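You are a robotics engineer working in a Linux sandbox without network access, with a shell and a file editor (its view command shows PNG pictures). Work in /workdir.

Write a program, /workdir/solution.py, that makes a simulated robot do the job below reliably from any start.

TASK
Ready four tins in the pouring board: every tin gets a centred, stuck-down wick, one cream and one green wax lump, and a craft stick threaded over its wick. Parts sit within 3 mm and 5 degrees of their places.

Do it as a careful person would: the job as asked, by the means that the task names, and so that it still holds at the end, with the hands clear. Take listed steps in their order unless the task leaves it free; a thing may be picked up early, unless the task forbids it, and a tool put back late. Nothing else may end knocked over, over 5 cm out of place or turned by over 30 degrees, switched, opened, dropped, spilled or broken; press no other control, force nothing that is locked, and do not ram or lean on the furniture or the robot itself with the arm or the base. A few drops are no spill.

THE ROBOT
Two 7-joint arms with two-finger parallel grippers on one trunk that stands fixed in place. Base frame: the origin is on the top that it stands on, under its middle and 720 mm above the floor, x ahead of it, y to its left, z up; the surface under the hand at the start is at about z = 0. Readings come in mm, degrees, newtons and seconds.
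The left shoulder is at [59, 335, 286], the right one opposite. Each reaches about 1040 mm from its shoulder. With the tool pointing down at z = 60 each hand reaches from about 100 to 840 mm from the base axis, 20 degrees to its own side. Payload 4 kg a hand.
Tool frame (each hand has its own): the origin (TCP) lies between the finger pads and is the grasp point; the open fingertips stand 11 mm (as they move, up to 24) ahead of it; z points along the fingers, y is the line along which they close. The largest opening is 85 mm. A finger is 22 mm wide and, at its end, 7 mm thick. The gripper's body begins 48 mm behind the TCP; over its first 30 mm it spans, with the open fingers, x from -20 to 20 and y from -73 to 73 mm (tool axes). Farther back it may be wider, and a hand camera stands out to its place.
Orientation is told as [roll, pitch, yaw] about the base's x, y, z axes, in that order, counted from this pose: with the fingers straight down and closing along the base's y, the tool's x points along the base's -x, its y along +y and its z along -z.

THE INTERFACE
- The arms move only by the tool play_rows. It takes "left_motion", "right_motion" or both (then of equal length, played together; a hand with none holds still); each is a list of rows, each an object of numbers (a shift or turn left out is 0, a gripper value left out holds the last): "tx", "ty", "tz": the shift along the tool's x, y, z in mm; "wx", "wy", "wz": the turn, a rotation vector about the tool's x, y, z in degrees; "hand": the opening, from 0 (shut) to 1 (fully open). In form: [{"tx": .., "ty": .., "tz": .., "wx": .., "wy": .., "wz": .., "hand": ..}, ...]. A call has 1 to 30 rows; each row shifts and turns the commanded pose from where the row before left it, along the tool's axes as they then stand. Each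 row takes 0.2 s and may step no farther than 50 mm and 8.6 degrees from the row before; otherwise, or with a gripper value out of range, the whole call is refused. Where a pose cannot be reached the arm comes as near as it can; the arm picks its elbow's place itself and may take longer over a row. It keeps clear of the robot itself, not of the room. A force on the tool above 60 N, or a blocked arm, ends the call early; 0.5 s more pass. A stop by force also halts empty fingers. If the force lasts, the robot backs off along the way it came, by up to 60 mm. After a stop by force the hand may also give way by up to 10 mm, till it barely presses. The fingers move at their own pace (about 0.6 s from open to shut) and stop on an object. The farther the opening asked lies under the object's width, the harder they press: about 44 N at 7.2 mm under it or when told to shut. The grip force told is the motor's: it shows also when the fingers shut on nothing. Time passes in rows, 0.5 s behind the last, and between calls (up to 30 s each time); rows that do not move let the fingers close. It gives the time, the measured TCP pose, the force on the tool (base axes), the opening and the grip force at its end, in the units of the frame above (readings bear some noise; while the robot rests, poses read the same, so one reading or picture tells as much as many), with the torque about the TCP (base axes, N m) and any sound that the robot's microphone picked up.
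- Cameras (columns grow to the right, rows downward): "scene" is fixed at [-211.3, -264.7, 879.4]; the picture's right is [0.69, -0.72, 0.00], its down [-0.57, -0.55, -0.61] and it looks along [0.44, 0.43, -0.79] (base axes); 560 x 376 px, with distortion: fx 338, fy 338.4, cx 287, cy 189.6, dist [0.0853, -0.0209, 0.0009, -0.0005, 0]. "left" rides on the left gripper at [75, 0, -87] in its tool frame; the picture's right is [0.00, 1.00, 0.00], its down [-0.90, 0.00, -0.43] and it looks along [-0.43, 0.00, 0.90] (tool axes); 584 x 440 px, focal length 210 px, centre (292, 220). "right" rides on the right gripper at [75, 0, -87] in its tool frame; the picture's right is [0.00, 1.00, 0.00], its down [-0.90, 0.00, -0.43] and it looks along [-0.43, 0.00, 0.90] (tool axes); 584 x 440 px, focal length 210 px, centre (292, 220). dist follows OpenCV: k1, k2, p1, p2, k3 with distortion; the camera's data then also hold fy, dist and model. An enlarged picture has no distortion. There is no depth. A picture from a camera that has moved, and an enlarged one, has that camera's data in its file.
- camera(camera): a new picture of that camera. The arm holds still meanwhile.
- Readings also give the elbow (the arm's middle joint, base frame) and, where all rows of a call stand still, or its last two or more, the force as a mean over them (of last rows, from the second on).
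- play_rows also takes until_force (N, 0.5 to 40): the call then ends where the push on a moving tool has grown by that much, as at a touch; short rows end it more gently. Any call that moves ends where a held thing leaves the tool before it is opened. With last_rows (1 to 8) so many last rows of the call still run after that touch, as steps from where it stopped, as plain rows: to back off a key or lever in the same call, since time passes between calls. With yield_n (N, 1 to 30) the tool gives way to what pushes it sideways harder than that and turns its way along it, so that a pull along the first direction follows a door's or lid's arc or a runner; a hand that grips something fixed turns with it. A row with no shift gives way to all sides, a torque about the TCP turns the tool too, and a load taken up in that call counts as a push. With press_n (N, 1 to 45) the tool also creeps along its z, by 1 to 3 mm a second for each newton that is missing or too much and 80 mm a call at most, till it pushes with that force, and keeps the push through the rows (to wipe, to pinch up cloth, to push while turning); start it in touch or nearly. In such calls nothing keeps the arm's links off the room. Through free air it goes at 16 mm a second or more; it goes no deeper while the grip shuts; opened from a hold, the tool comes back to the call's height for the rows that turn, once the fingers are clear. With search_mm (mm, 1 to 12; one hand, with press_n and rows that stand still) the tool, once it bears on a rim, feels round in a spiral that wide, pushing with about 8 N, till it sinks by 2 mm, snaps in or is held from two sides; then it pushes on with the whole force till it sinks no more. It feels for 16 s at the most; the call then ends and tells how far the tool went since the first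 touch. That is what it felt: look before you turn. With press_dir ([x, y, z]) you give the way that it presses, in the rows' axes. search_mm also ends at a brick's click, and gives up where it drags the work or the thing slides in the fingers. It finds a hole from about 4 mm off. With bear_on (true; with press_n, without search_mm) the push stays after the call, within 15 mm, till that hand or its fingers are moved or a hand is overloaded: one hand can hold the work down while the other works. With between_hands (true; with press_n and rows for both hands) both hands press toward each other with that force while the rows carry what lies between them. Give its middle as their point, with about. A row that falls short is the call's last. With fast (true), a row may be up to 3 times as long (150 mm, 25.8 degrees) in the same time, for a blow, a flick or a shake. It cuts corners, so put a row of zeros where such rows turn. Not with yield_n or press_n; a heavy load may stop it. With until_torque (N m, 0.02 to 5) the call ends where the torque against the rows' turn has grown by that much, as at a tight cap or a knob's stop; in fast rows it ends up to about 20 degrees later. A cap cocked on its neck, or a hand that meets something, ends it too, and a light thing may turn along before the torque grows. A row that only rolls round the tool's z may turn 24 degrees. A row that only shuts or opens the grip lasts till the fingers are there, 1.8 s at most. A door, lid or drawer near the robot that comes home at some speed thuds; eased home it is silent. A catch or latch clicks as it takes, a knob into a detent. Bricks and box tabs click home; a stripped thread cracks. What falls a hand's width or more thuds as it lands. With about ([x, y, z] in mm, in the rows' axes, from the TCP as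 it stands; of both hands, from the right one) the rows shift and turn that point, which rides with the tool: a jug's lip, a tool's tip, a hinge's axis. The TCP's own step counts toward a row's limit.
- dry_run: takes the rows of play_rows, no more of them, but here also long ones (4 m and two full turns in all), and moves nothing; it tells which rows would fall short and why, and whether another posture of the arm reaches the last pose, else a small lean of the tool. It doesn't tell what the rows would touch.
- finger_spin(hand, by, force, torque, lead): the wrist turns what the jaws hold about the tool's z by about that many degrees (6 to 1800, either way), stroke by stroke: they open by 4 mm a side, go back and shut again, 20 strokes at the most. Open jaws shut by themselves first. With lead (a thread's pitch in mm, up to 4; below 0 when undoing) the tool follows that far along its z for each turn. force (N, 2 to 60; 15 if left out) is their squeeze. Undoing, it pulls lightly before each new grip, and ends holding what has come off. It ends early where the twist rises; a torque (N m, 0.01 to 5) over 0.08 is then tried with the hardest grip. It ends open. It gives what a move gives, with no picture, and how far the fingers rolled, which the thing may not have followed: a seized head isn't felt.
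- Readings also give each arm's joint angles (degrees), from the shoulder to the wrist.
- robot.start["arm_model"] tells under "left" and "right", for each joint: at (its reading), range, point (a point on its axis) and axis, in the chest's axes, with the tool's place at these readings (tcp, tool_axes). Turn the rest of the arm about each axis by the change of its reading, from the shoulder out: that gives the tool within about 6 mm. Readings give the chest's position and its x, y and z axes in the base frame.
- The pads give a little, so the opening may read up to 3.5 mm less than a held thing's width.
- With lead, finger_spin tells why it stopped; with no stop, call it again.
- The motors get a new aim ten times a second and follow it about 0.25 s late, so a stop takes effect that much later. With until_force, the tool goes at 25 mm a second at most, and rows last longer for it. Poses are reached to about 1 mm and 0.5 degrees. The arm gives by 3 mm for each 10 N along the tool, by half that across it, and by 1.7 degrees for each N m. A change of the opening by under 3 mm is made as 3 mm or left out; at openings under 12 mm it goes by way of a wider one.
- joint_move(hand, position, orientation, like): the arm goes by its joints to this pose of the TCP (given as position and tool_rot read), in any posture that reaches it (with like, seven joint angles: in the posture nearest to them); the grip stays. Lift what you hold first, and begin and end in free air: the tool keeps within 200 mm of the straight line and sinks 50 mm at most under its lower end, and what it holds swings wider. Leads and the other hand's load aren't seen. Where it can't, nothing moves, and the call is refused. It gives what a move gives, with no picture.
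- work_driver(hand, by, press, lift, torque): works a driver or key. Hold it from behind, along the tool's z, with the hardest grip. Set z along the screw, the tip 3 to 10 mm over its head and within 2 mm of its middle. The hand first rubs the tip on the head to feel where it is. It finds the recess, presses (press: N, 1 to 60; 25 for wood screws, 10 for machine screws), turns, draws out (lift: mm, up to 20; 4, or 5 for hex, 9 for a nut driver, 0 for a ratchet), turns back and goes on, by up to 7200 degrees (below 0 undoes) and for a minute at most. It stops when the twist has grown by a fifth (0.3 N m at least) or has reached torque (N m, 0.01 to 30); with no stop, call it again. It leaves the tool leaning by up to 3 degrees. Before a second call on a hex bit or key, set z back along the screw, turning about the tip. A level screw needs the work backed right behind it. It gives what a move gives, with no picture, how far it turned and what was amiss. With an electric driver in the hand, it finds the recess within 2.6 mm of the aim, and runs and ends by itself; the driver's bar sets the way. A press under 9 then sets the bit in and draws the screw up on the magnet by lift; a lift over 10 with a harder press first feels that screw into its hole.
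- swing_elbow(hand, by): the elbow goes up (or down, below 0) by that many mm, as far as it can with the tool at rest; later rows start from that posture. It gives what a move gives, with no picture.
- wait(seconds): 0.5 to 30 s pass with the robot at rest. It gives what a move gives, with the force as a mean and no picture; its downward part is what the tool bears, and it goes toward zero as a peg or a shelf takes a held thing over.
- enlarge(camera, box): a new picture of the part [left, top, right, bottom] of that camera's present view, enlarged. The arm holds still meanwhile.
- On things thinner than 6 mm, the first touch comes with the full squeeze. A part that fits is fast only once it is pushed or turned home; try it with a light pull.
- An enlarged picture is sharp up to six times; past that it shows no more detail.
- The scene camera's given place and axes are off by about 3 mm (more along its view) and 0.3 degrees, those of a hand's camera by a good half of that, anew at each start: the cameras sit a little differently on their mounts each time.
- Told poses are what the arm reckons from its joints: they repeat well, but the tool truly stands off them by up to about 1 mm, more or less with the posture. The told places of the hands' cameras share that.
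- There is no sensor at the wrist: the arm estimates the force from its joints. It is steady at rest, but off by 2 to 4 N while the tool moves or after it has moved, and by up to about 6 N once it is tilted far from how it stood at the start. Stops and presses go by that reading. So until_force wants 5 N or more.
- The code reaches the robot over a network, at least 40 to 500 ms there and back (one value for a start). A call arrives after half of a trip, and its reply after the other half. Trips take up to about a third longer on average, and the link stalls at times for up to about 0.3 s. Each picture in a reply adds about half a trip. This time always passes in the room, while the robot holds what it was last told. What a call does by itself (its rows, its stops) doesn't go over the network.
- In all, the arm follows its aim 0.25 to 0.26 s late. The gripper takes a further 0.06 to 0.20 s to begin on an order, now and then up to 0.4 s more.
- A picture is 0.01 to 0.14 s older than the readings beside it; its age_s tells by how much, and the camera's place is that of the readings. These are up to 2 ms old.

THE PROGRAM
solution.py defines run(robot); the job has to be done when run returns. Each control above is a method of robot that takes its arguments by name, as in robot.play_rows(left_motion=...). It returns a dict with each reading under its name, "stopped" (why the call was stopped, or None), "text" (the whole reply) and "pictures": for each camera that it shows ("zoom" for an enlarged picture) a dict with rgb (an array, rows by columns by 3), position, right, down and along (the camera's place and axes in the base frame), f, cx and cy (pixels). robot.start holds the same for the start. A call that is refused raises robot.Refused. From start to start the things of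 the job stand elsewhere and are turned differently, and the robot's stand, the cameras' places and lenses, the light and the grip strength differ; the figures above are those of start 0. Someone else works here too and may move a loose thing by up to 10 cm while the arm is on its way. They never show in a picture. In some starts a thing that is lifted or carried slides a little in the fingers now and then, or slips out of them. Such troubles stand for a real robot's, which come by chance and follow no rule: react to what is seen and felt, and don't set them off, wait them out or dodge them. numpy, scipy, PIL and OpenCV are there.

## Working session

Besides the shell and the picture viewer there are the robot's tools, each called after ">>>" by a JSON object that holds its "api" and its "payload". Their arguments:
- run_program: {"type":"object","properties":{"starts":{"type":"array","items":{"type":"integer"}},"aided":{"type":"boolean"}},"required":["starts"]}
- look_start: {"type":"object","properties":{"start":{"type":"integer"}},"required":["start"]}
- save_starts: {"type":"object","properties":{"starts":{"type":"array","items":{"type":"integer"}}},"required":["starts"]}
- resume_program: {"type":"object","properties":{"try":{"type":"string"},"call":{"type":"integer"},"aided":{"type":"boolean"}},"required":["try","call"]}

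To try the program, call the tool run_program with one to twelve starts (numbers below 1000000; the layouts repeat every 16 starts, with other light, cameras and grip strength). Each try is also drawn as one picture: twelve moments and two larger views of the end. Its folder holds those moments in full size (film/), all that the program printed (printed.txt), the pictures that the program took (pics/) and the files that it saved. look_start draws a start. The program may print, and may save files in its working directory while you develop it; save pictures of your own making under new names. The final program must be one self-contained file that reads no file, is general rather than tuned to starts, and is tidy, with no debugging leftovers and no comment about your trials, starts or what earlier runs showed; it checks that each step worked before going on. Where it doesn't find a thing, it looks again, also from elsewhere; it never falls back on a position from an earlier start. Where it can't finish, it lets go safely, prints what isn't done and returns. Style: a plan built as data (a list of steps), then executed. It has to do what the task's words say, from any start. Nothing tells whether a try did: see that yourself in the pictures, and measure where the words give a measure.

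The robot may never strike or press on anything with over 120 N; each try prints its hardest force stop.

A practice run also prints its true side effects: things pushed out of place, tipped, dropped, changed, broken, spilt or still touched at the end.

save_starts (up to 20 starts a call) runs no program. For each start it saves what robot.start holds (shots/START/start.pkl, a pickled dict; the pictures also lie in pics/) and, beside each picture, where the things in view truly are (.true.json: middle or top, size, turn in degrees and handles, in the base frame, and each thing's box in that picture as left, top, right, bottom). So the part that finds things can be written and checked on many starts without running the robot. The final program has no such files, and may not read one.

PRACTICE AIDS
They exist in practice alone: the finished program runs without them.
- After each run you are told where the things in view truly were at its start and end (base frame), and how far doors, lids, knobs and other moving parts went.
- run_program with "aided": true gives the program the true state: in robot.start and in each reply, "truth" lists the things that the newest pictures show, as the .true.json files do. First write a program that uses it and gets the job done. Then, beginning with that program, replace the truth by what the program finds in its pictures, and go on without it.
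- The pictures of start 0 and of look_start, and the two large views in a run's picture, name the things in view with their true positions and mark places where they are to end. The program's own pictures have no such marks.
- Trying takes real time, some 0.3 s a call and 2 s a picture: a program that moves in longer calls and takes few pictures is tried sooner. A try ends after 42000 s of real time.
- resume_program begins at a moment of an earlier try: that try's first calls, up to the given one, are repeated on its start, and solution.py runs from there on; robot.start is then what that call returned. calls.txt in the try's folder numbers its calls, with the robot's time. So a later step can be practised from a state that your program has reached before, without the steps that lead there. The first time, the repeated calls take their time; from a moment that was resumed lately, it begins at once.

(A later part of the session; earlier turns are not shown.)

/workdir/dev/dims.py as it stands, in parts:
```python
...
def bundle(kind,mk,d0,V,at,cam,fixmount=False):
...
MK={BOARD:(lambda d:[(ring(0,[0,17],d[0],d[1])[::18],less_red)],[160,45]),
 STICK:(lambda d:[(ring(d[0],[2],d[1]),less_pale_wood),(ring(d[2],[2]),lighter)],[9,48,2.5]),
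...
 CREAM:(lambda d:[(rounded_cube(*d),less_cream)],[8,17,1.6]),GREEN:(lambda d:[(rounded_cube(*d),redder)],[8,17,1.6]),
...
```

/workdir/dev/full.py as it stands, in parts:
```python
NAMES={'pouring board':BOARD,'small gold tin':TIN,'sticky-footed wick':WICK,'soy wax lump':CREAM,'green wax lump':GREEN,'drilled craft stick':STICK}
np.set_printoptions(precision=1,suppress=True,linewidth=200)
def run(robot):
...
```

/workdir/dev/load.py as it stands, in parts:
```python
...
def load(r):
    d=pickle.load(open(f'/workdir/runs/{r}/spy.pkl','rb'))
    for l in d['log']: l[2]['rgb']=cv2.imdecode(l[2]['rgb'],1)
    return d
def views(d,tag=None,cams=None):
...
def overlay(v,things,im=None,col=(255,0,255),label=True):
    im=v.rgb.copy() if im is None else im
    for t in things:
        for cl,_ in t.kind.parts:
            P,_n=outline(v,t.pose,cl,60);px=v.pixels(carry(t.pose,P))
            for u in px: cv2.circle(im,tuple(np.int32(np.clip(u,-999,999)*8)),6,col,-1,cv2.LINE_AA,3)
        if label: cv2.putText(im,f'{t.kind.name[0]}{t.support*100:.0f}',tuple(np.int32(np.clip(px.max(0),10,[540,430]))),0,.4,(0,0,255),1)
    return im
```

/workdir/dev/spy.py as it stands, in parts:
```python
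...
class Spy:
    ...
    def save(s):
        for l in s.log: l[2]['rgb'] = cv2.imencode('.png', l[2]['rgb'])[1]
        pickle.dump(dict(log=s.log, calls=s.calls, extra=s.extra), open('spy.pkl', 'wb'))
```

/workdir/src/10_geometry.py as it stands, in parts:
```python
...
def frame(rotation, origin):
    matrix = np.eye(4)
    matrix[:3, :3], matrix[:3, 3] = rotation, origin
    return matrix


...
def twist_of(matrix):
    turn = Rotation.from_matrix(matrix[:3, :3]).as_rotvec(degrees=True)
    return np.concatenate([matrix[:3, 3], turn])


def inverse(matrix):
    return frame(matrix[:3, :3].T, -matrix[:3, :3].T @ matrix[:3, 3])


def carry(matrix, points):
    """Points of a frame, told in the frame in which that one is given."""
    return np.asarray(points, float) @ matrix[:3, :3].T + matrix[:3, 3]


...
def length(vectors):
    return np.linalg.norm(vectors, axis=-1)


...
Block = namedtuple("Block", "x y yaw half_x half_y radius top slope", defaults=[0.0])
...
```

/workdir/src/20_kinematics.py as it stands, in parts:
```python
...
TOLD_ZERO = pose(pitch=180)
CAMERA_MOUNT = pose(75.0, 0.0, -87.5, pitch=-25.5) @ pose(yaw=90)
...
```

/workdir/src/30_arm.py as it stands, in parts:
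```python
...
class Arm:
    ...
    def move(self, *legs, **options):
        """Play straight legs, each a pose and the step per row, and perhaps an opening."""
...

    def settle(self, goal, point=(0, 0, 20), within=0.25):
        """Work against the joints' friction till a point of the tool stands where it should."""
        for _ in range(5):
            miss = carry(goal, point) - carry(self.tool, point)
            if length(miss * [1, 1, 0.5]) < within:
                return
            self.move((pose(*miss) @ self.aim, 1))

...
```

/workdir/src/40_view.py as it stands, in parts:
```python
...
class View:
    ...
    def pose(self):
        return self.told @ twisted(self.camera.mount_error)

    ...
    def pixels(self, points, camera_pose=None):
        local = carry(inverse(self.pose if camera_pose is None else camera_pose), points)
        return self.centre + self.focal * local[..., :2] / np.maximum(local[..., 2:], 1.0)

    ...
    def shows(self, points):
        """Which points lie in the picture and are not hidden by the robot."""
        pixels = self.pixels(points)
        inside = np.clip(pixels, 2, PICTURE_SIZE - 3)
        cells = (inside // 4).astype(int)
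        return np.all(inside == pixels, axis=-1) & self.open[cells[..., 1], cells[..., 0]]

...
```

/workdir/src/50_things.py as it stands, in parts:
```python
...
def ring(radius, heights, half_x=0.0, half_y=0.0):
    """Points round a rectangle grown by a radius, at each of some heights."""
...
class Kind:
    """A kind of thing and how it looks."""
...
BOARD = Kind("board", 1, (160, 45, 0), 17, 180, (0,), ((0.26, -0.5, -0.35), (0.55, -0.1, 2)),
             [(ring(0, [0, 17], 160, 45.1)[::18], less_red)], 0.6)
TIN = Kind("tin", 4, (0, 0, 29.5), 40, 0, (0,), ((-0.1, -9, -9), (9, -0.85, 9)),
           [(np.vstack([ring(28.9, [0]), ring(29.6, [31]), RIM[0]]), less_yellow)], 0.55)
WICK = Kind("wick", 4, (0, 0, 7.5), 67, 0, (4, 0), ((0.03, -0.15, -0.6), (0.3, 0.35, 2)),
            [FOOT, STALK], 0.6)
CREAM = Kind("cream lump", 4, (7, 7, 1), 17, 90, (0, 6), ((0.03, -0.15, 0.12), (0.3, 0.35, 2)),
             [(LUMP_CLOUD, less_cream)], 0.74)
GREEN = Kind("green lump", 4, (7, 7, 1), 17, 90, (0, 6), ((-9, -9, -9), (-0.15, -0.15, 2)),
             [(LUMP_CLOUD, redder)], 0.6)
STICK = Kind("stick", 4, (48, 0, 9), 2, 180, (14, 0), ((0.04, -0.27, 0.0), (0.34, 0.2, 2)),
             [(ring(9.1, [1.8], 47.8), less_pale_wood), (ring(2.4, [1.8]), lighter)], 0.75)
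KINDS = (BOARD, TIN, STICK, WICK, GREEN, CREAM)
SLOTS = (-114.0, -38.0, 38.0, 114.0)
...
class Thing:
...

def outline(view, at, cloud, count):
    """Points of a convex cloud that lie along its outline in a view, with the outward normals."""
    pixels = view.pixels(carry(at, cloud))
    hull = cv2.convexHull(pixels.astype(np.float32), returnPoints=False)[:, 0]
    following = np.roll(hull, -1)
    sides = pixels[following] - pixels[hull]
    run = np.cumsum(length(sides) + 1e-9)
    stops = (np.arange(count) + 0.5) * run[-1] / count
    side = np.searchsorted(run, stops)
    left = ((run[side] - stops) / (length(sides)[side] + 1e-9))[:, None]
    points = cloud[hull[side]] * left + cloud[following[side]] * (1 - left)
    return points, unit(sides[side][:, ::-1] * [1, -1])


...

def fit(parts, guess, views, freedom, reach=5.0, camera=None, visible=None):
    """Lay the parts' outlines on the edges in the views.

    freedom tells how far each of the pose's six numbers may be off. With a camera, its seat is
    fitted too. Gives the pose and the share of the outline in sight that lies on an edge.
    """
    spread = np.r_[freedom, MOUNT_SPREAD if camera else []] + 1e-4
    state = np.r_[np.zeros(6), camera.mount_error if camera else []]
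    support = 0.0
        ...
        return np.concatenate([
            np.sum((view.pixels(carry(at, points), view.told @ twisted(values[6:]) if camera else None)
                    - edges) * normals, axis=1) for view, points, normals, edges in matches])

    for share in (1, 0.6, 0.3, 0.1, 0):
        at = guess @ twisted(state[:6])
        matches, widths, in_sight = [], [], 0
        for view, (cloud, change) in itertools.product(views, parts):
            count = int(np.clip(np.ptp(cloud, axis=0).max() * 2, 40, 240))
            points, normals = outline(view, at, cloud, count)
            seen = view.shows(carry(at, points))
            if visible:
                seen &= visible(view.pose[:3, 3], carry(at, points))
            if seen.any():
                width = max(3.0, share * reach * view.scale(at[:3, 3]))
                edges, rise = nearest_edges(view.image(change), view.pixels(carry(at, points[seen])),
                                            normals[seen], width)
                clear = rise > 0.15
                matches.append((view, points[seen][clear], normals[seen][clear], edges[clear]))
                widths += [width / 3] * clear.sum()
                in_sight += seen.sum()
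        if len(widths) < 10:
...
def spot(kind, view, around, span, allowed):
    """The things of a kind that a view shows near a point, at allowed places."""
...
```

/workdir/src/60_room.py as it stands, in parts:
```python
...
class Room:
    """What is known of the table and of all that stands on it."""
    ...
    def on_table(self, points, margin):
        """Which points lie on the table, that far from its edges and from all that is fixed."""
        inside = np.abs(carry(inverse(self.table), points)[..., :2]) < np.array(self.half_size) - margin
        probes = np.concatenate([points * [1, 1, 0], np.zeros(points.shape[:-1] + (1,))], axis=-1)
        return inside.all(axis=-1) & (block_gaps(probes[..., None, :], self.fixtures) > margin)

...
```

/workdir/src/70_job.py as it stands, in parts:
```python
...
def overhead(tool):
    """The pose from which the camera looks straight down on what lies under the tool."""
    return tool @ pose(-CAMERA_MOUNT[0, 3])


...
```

View /workdir/pics/m.png

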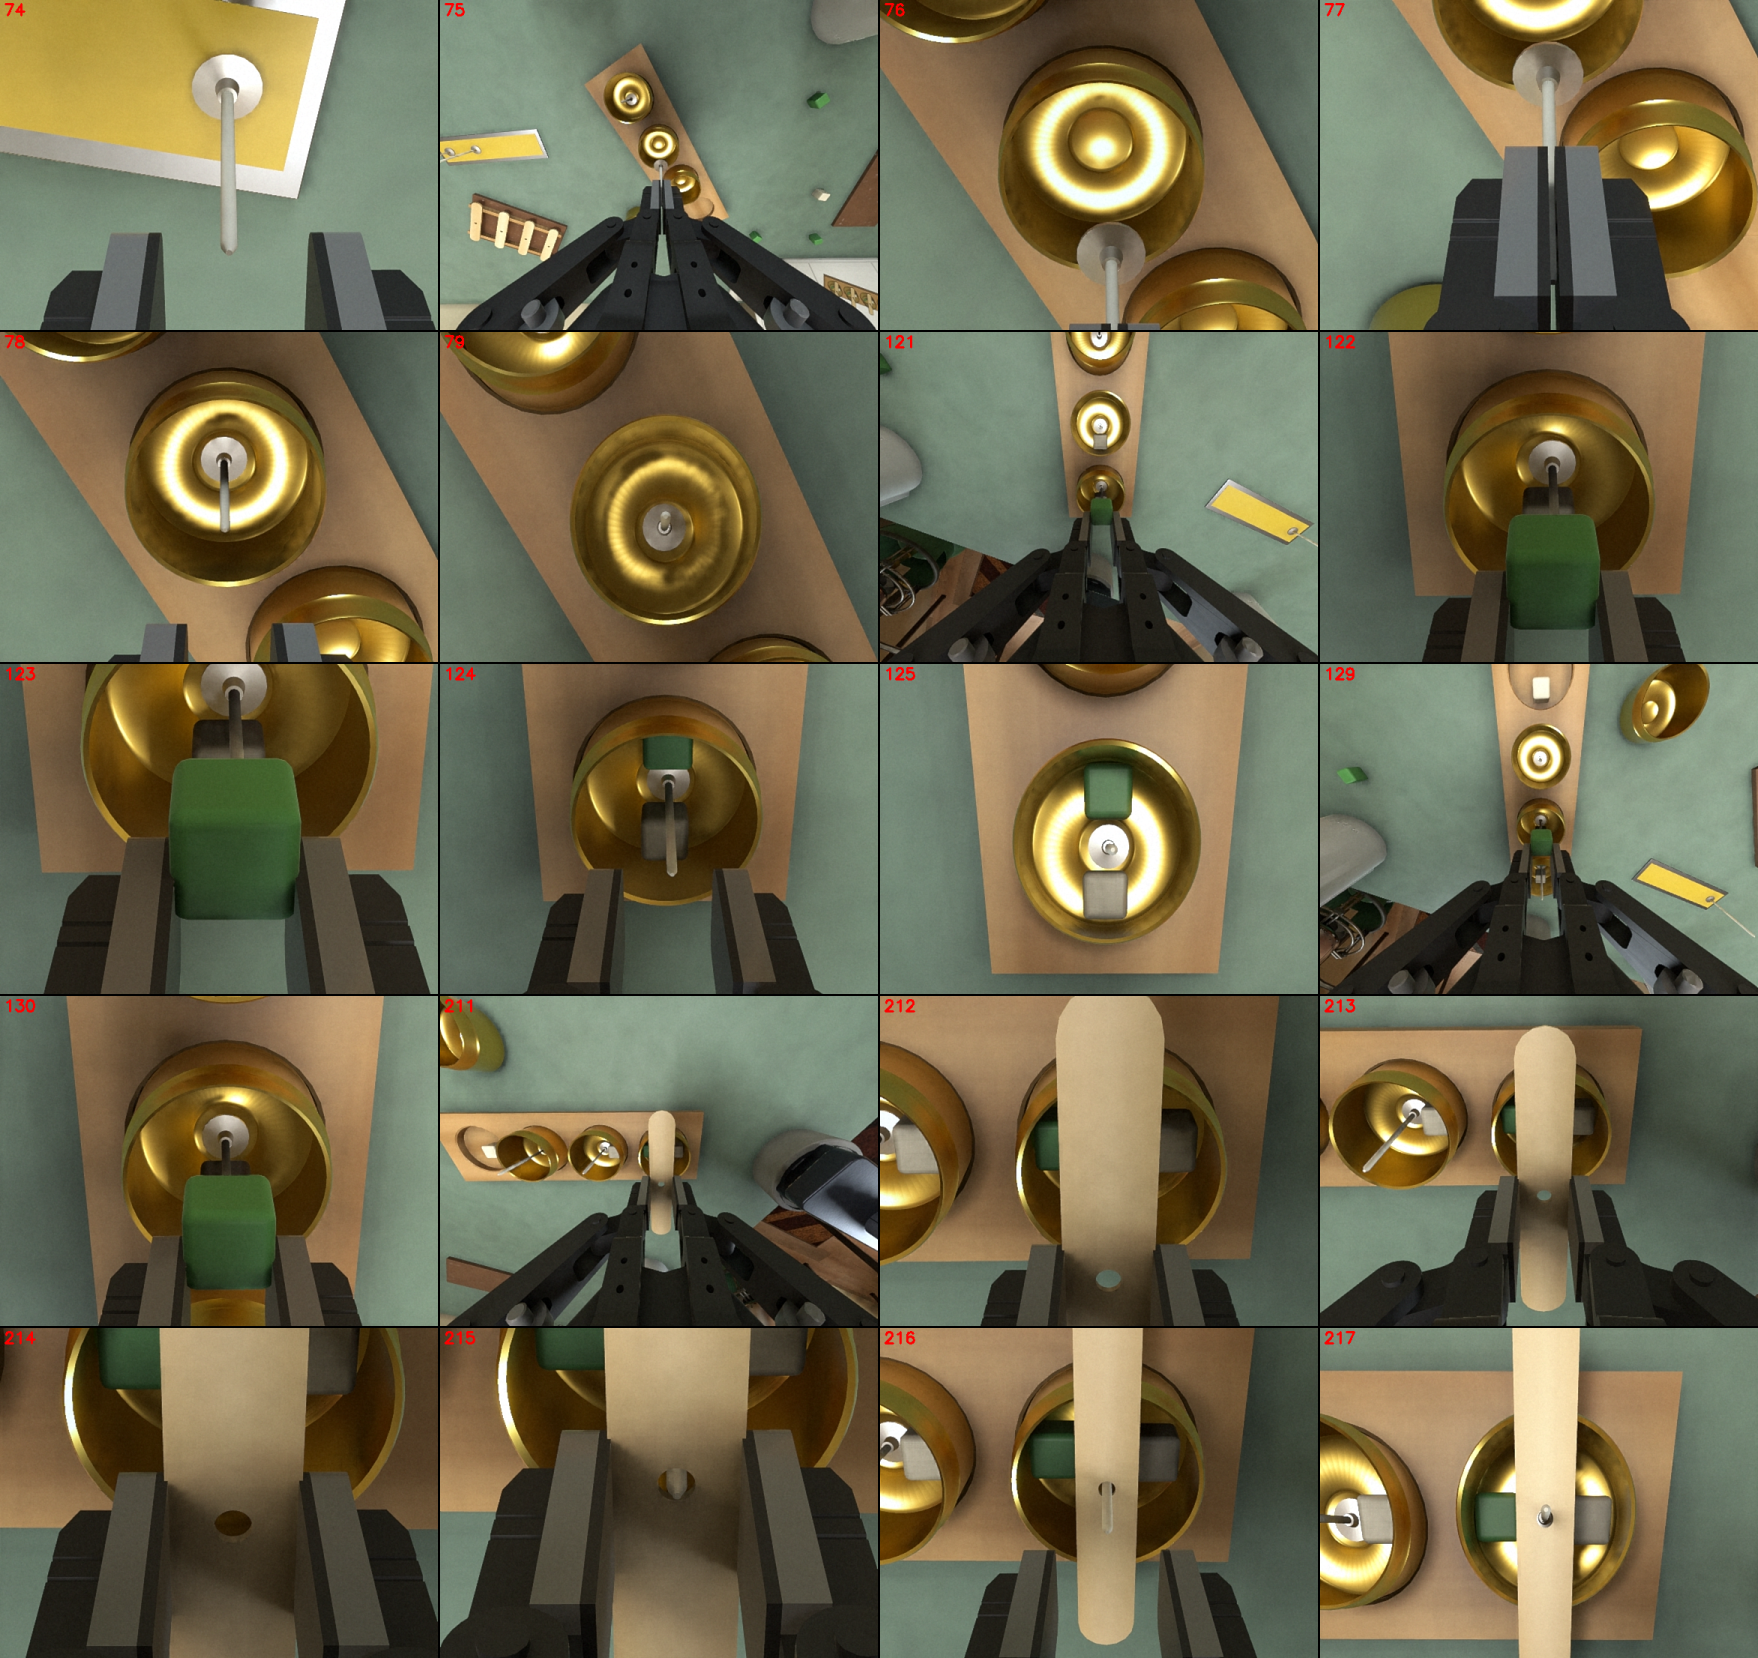

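```bash
cd /workdir && cat dev/dims.py; cat start0/pics/000_left.json
```

```text
exec(open('/workdir/dev/load.py').read())
from scipy.optimize import least_squares
def polydist(px,E):
    h=px[cv2.convexHull(px.astype(np.float32),returnPoints=False)[:,0]];s=np.roll(h,-1,0)-h;ok=length(s)>1e-3;n=unit(s[ok][:,::-1]*[1,-1])
    return (E@n.T-(h[ok]*n).sum(1)).max(1)
def bundle(kind,mk,d0,V,at,cam,fixmount=False):
    d=np.array(d0,float)
    for reach in (12,8,5,3):
        M=[]
        for v in V:
            for j,(cl,ch) in enumerate(mk(d)):
                P,n=outline(v,at,cl,120);ok=v.shows(carry(at,P))
                E,r=nearest_edges(ch(v.tone),v.pixels(carry(at,P[ok])),n[ok],reach);M.append((v,j,E[r>.15]))
        m0=cam.mount_error.copy()
        def res(x):
            parts=mk(x[12:]);A=at@twisted(x[:6])
            return np.concatenate([polydist(v.pixels(carry(A,parts[j][0]),v.told@twisted(x[6:12])),E) for v,j,E in M]+[x[3:5]/.03,(A[2:3,3]-Z0)/.05*(kind is TIN),x[5:6]/10,(x[6:12]-m0)/.01 if fixmount else x[6:12]/MOUNT_SPREAD*2])
        o=least_squares(res,np.r_[np.zeros(6),cam.mount_error,d],loss='soft_l1',f_scale=.7)
        at=at@twisted(o.x[:6]);d=o.x[12:]
        if not fixmount: cam.mount_error=o.x[6:12]
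    print(f'{kind.name:11s}',len(V),'pos',at[:3,3],'mount',cam.mount_error,'dims',d,'mad px',round(np.median(np.abs(o.fun)),2))
    return at,d
MK={BOARD:(lambda d:[(ring(0,[0,17],d[0],d[1])[::18],less_red)],[160,45]),
 STICK:(lambda d:[(ring(d[0],[2],d[1]),less_pale_wood),(ring(d[2],[2]),lighter)],[9,48,2.5]),
 TIN:(lambda d:[(np.vstack([ring(d[0],[0]),ring(d[1],[31]),ring(d[2],[40])]),less_yellow)],[29,29.3,28.3]),
 CREAM:(lambda d:[(rounded_cube(*d),less_cream)],[8,17,1.6]),GREEN:(lambda d:[(rounded_cube(*d),redder)],[8,17,1.6]),
 WICK:(lambda d:[(ring(d[0],[.5]),less_silver),(ring(d[1],[8,d[2]]),less_grey)],[7.5,1.25,66.5])}
ims=[]
for r in sys.argv[1:]:
    d=load(r);print(r)
    for k,(mk,d0) in MK.items():
        V=views(d,k.name);cam=V[0].camera;keep=cam.mount_error.copy()
        Z0=d['extra'][k.name][2,3];at,s=fit(mk(d0),d['extra'][k.name],V,[3,3,2,.1,.1,3],camera=cam if k is BOARD else None)
        at,dd=bundle(k,mk,d0,V,at,cam);k.parts=mk(dd)
        if k in (TIN,WICK): ims+=[cv2.resize(overlay(v,[Thing(k,at)],label=False),None,fx=.75,fy=.75,interpolation=cv2.INTER_AREA) for v in V[1:4:2]]
        if k is not BOARD: cam.mount_error=keep
save(ims,W=1800)
{"position": [423.5, 559.5, 327.6], "right": [-0.0008, 1.0, -0.0008], "down": [0.9022, 0.0011, 0.4313], "along": [0.4313, -0.0004, -0.9022], "f": 209.5, "cx": 292.0, "cy": 220.0, "age_s": 0.021}
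```

```bash
cd /workdir && cat > /tmp/a.py <<'E'
import sys;sys.argv=sys.argv[:1]
src=open('/workdir/dev/dims.py').read().split('ims=[]')[0];exec(src)
d=load('024_start68')
V=views(d,[14,15,16,17,18]);cam=V[0].camera;print(cam.mount_error)
for v in V+views(d,[19,20,21,22,23,24]): print(twist_of(inverse(CAMERA_MOUNT)@inverse(v.tool)@v.told),v.focal,v.centre)
Z0=0
keep=cam.mount_error.copy()
at,dd=bundle(BOARD,MK[BOARD][0],[160,45.1],V,pose(267.7,118,0,29.5),cam)
mk=lambda d:[(ring(0,[0,17],d[0],d[1])[::18],less_red)]+[(ring(d[2],[17])+(x,0,0),paler) for x in SLOTS]
at,dd=bundle(BOARD,mk,[160,45.1,31],V,pose(267.7,118,0,29.5),cam)
ims=[]
for v in V[:4]:
    k=Kind('b',1,0,0,0,0,0,mk(dd),0);ims.append(overlay(v,[Thing(k,at)],label=False))
for r in ('023_start44','023_start53'):
    e=load(r);W=views(e,'board');c=W[0].camera
    a,s=fit(BOARD.parts,e['extra']['board'],W,[3,3,.4,.1,.1,3],camera=c);print(a[:3,3],c.mount_error,s)
    bundle(BOARD,MK[BOARD][0],[160,45.1],W,a,c);bundle(BOARD,mk,[160,45.1,31],W,a,c)
save(ims,W=1200)
E
python3 /tmp/a.py
```

```text
[-1.41 -0.12  1.53  0.07 -0.16  0.18]
[-0.18 -1.3  -0.03  0.03  0.06 -0.08] 331.0 [228.3 347.2]
[ 0.13 -0.39  0.37  0.14  0.01  0.03] 286.3 [253.4 300.2]
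[ 0.05 -1.29  0.01 -0.03 -0.04 -0.12] 542.0 [288.5 351.2]
[ 0.11 -0.81 -0.02 -0.04  0.05 -0.04] 286.2 [254.7 300.1]
[ 0.22 -1.68  0.09 -0.1   0.05  0.05] 331.4 [228.1 347.6]
[ 0.11 -0.88 -0.2   0.03 -0.05 -0.03] 209.5 [291.5 219.5]
[ 0.11 -0.92 -0.11  0.02 -0.04 -0.02] 894.8 [306.2 666.6]
[ 0.29 -0.46 -0.48  0.11 -0.1  -0.07] 759.2 [294.2 148.8]
[ 0.23 -1.2  -0.53  0.04 -0.02 -0.09] 209.5 [291.5 219.5]
[ 0.23 -1.28 -0.35  0.03 -0.03 -0.11] 996.9 [289.8 325.2]
[ 0.23 -1.28 -0.35  0.03 -0.03 -0.11] 640.0 [291.2  98.8]
board       5 pos [268.13 118.23   2.71] mount [-1.75  0.56  0.76  0.04 -0.05  0.12] dims [158.83  44.8 ] mad px 0.22Traceback (most recent call last):
  File "/tmp/a.py", line 10, in <module>
    at,dd=bundle(BOARD,mk,[160,45.1,31],V,pose(267.7,118,0,29.5),cam)
          ~~~~~~^^^^^^^^^^^^^^^^^^^^^^^^^^^^^^^^^^^^^^^^^^^^^^^^^^^^^
  File "<string>", line 13, in bundle
  File "/workdir/src/50_things.py", line 137, in nearest_edges
    profiles = sample(image, pixels[:, None] + offsets[:, None] * normals[:, None])
  File "/workdir/src/40_view.py", line 18, in sample
    return cv2.remap(image, pixels[..., 0], pixels[..., 1], cv2.INTER_LINEAR,
           ~~~~~~~~~^^^^^^^^^^^^^^^^^^^^^^^^^^^^^^^^^^^^^^^^^^^^^^^^^^^^^^^^^
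                     borderMode=cv2.BORDER_REPLICATE)
                     ^^^^^^^^^^^^^^^^^^^^^^^^^^^^^^^^
cv2.error: OpenCV(4.12.0) /io/opencv/modules/imgproc/src/imgwarp.cpp:1703: error: (-215:Assertion failed) !_map1.empty() in function 'remap'
```

```bash
cd /workdir && cat > /tmp/a.py <<'E'
exec(open('/workdir/dev/load.py').read())
d=pickle.load(open('runs/024_start68/spy.pkl','rb'))
C=d['calls']
print([ (c[1],list(c[3].keys())) for c in C if c[1]=='enlarge'][0]); print([c[3]['text'] for c in C if c[1]=='enlarge'][0])
import collections
R=collections.defaultdict(list)
for t,c,p,st,tr in d['log']:
    if c!='left': continue
    n=st['call']-1;k=n-1
    while C[k][1] in('camera','enlarge'): k-=1
    r,pi,y=st[c+'_tool_rot'];tool=pose(*st[c+'_position'],y,pi,r)@TOLD_ZERO
    told=frame(Rotation.from_matrix(np.column_stack([p["right"], p["down"], p["along"]])).as_matrix(),p['position'])
    R[C[k][1],n-k].append(np.r_[twist_of(inverse(CAMERA_MOUNT)@inverse(tool)@told),p.get('age_s',0)])
for k,v in sorted(R.items()): print(k,len(v),np.mean(v,0),np.std(v,0))
print([c[3] for c in C if c[1]=='play_rows'][5].keys())
E
python3 /tmp/a.py
```

```text
('enlarge', ['stopped', 'text', '2.00 times; it has an f, cx and cy of its own', 'truth'])
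2.00 times; it has an f, cx and cy of its own
('joint_move', 1) 83 [ 0.14 -0.97 -0.05  0.   -0.   -0.03  0.03] [0.31 0.33 0.25 0.06 0.06 0.06 0.01]
('joint_move', 2) 69 [ 0.16 -1.01 -0.03  0.   -0.01 -0.03  0.03] [0.34 0.38 0.27 0.07 0.07 0.09 0.01]
('joint_move', 3) 21 [ 0.16 -0.96 -0.08  0.03  0.01 -0.04  0.04] [0.4  0.29 0.31 0.04 0.08 0.05 0.01]
('play_rows', 1) 47 [ 0.04 -0.88 -0.15  0.01  0.03 -0.04  0.03] [0.27 0.35 0.26 0.09 0.06 0.09 0.01]
dict_keys(['stopped', 'text', 'time', 'left_position', 'left_tool_rot', 'left_contact_force', 'left_torque', 'left_opening', 'left_finger_force', 'left_joint angles', 'left_elbow', 'right_position', 'right_tool_rot', 'right_contact_force', 'right_torque', 'right_opening', 'right_finger_force', 'right_joint angles', 'right_elbow', "right joints allow a turn about the tool's z of", 'chest position', 'chest axes', 'truth'])
```

```bash
cd /workdir && cat > /tmp/a.py <<'E'
exec(open('/workdir/dev/load.py').read())
d=pickle.load(open('runs/024_start68/spy.pkl','rb'))
for i in (1,15,17):
    s=pickle.loads(d['extra']['states'][i][1]);print(i)
    for k,p,sl in s[3]: print(' ',KINDS[k].name,p[:3,3].round(),sl,end=';')
    print()
C=d['calls']
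for n,c in enumerate(C):
    if c[3]['stopped'] and 'grown' not in c[3]['stopped'] and n<520: print(n+1,c[0],c[1],c[3]['stopped'][:100],c[3]['left_position'],c[3]['left_contact_force'])
print([c[3]['text'] for c in C if c[1]=='play_rows'][30])
E
python3 /tmp/a.py
```

```text
1
  tin [425. 621.  -0.] None;  green lump [300. 643.   0.] None;  cream lump [372. 550.   1.] None;  cream lump [151. 672.   1.] None;  cream lump [337. 403.   0.] None;  tin [124. 480.  -0.] None;  wick [241. 358.   4.] None;  wick [224. 472.   4.] None;  green lump [172. 327.  -0.] None;  stick [ 415. -216.   24.] None;  stick [ 461. -134.   24.] None;  stick [ 438. -175.   25.] None;  stick [ 393. -257.   24.] None;  wick [ 243. -156.    5.] None;  wick [ 247. -202.    4.] None;  wick [ 239. -110.    4.] None;  green lump [449. 310.   0.] None;  cream lump [501. 192.   1.] None;  board [263. 112.  -0.] None;  tin [270. 368.  -0.] None;  tin [461. 375.  -0.] None;  green lump [456. 444.   0.] None;
15
  green lump [302. 642.   0.] None;  cream lump [154. 672.   1.] None;  cream lump [338. 406.   0.] None;  wick [224. 472.   4.] None;  green lump [174. 330.  -0.] None;  stick [ 415. -228.   22.] None;  stick [ 461. -136.   24.] None;  stick [ 438. -177.   24.] None;  stick [ 396. -269.   18.] None;  green lump [449. 312.  -1.] None;  board [268. 119.  -1.] None;  green lump [458. 447.  -1.] None;  tin [168.  63.  13.] 0;  tin [235. 101.  12.] 1;  tin [301. 138.  12.] 2;  wick [169.  62.  11.] 0;  wick [235. 100.  10.] 1;  wick [301. 138.   9.] 2;  wick [256. 165.   4.] None;  tin [399.  59.  -0.] None;  cream lump [154.  55.  11.] 0;  cream lump [219.  92.  11.] 1;
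17
  green lump [302. 642.   0.] None;  cream lump [154. 672.   1.] None;  wick [224. 472.   4.] None;  green lump [174. 330.  -0.] None;  stick [ 415. -228.   22.] None;  stick [ 461. -136.   24.] None;  stick [ 438. -177.   24.] None;  stick [ 396. -269.   18.] None;  green lump [449. 312.  -1.] None;  board [267. 120.  -1.] None;  green lump [457. 446.  -0.] None;  tin [168.  63.  14.] 0;  tin [234. 101.  13.] 1;  tin [301. 138.  13.] 2;  wick [168.  62.  12.] 0;  wick [235. 101.  11.] 1;  wick [301. 138.  10.] 2;  wick [256. 165.   4.] None;  tin [399.  59.  -0.] None;  cream lump [153.  55.  12.] 0;  cream lump [219.  92.  12.] 1;  cream lump [352. 168.  10.] 3;
67 01 tin 1 into the board play_rows stopped in row 8 (left hand): the force on the tool changed by as much as was asked; the commanded p [167.4, 63.4, 50.1] [-0.5, 1.5, 0.0]
74 02 tin 1 pressed home play_rows stopped in row 11 (left hand): the force on the tool passed its limit at 60 N (the readings are from [168.6, 61.2, 34.6] [-0.4, -0.6, -0.8]
98 03 tin 2 into the board play_rows stopped in row 8 (left hand): the force on the tool changed by as much as was asked; the commanded p [234.0, 99.4, 50.2] [-1.3, 1.5, 1.9]
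105 04 tin 2 pressed home play_rows stopped in row 14 (left hand): the force on the tool changed by as much as was asked; the commanded  [235.1, 98.2, 34.8] [0.4, -0.4, 2.3]
128 05 tin 3 into the board play_rows stopped in row 9 (left hand): the force on the tool changed by as much as was asked; the commanded p [304.0, 138.5, 49.7] [-0.4, -0.5, -0.5]
136 06 tin 3 pressed home play_rows stopped in row 15 (left hand): the force on the tool changed by as much as was asked; the commanded  [300.3, 135.2, 34.5] [-1.1, -0.2, 3.4]
160 07 tin 4 into the board play_rows stopped in row 6 (left hand): the force on the tool changed by as much as was asked; the commanded p [366.2, 176.1, 49.0] [0.7, -1.3, 0.5]
215 08 tin 4 pressed home play_rows stopped in row 16 (left hand): the force on the tool changed by as much as was asked; the commanded  [367.0, 176.3, 31.6] [-1.3, -1.0, 0.4]
248 09 wick for tin 1 play_rows stopped in row 5 (left hand): the force on the tool changed by as much as was asked; the commanded p [174.2, 62.3, 80.8] [-0.5, -1.3, 0.1]
272 10 wick for tin 2 play_rows stopped in row 9 (left hand): the force on the tool changed by as much as was asked; the commanded p [238.3, 100.2, 80.6] [0.6, -1.0, 0.1]
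298 11 wick for tin 3 play_rows stopped in row 8 (left hand): the force on the tool changed by as much as was asked; the commanded p [304.8, 139.5, 81.1] [0.2, -1.7, -0.4]
391 14 cream lump for tin 2 play_rows stopped in row 5 (left hand): the force on the tool changed by as much as was asked; the commanded p [230.5, 98.3, 39.3] [0.3, -0.4, 0.4]
509 18 green lump for tin 2 play_rows stopped in row 3 (left hand): the force on the tool changed by as much as was asked; the commanded p [240.8, 103.8, 75.4] [-0.6, 0.3, 0.1]
time: 173.0
left_position: [460.8, 376.2, 35.5]
left_tool_rot: [0.2, -0.1, -105.2]
left_contact_force: [-0.7, -1.4, -1.3]
left_mean force: [-0.76, -1.3, -1.35]
left_torque: [0.18, -0.15, 0.12]
left_opening: 58.3
left_finger_force: 42.6
left_joint angles: [-5.3, 37.0, 2.3, 114.7, -3.4, 28.2, -64.7]
left_elbow: [311.9, 359.0, 621.9]
right_position: [32.1, -588.6, 449.7]
right_tool_rot: [0.0, -0.2, -35.4]
right_contact_force: [1.9, 0.2, -0.2]
right_mean force: [1.92, 0.19, -0.21]
right_torque: [0.04, 0.3, 0.0]
right_opening: 85.2
right_finger_force: 0.0
right_joint angles: [-91.2, -7.0, 4.6, 86.8, 0.4, 100.0, -119.7]
right_elbow: [56.0, -278.7, 704.1]
left joints allow a turn about the tool's z of: [310.0, -170.0]
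chest position: [-0.1, 0.2, 285.7]
chest axes: [[1.0, 0.0, 0.0], [0.0, 1.0, 0.0], [0.0, 0.0, 1.0]]
stops so far: 1, the hardest at 60 N
```

```bash
cd /workdir
python3 - <<'E'
import re
def sub(f,a,b,n=1):
    s=open(f).read();assert a in s,(f,a);open(f,'w').write(s.replace(a,b,n))
f='src/50_things.py'
sub(f,'def outline(view, at, cloud, count):','def outline(view, at, cloud):')
sub(f,'''    stops = (np.arange(count) + 0.5) * run[-1] / count
''','''    count = int(np.clip(run[-1] / 2, 16, 240))
    stops = (np.arange(count) + 0.5) * run[-1] / count
''')
sub(f,'''            count = int(np.clip(np.ptp(cloud, axis=0).max() * 2, 40, 240))
            points, normals = outline(view, at, cloud, count)
            seen = view.shows(carry(at, points))
            if visible:
                seen &= visible(view.pose[:3, 3], carry(at, points))
''','''            points, normals = outline(view, at, cloud)
            seen = view.shows(carry(at, points))
''')
sub(f,', camera=None, visible=None):',', camera=None):')
sub('dev/load.py','outline(v,t.pose,cl,60)','outline(v,t.pose,cl)')
sub('dev/load.py','for u in px: cv2','for u in px[::max(1,len(px)//60)]: cv2')
sub('src/30_arm.py','within=0.25','within=0.45')
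sub('src/30_arm.py','self.move((pose(*miss) @ self.aim, 1))','self.move((pose(*0.8 * miss) @ self.aim, 1))')
E
cat > dev/ev.py <<'E'
# detection statistics against truth: python3 dev/ev.py run kinds
exec(open('/workdir/dev/load.py').read())
NAMES={'pouring board':BOARD,'small gold tin':TIN,'sticky-footed wick':WICK,'soy wax lump':CREAM,'green wax lump':GREEN,'drilled craft stick':STICK}
d=load(sys.argv[1]);K=[globals()[k] for k in sys.argv[2:]]
s=pickle.loads(d['extra']['states'][1][1]);room=Room();room.table,room.half_size=s[:2];room.fixtures=[Block(*b) for b in s[2]]
idx=[i for i,l in enumerate(d['log']) if l[2]['f']<430 and i>=6][:60]
ims=[]
for k in K:
  k.proof=.4;T=[];F=[];M=[]
  for i in idx:
    v=views(d,[i])[0];c=v.pose[:3,3]*[1,1,0]
    found=spot(k,v,c,400 if v.pose[2,3]>400 else 150,lambda p:room.on_table(p,-8))
    tr=[np.array(t['centre']) for t in v.truth if NAMES.get(t['name']) is k]
    for t in found:
        dd=min([length((t.middle-p)[:2]) for p in tr]+[999])
        (T if dd<15 else F).append((i,round(t.support,2),int(dd)))
        if dd>=15 and t.support>.55 or dd<15 and t.support<.7:
            u=np.int32(v.pixels(t.middle));im=cv2.copyMakeBorder(v.rgb,40,40,40,40,0)[u[1]:u[1]+80,u[0]:u[0]+80];im=cv2.resize(im,None,fx=2,fy=2)
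            cv2.putText(im,f'{i} {"T" if dd<15 else "F"} {t.support:.2f}',(2,12),0,.45,(255,0,0));ims.append(im)
  print(k.name,'true',sorted(int(100*x[1]) for x in T),'\n false',sorted(int(100*x[1]) for x in F))
save(ims[:60])
E
python3 dev/ev.py 024_start68 WICK
```

```text
wick true [41, 48, 50, 56, 59, 59, 59, 63, 65, 66, 66, 67, 68, 77, 78, 79, 80, 82, 82, 83, 83, 85, 90, 90, 91, 92, 92, 92, 92, 93, 93, 93, 94, 97, 100, 100, 100] 
 false [40, 41, 41, 41, 41, 47, 50, 53, 55, 72, 80, 82, 86, 87, 90]
```

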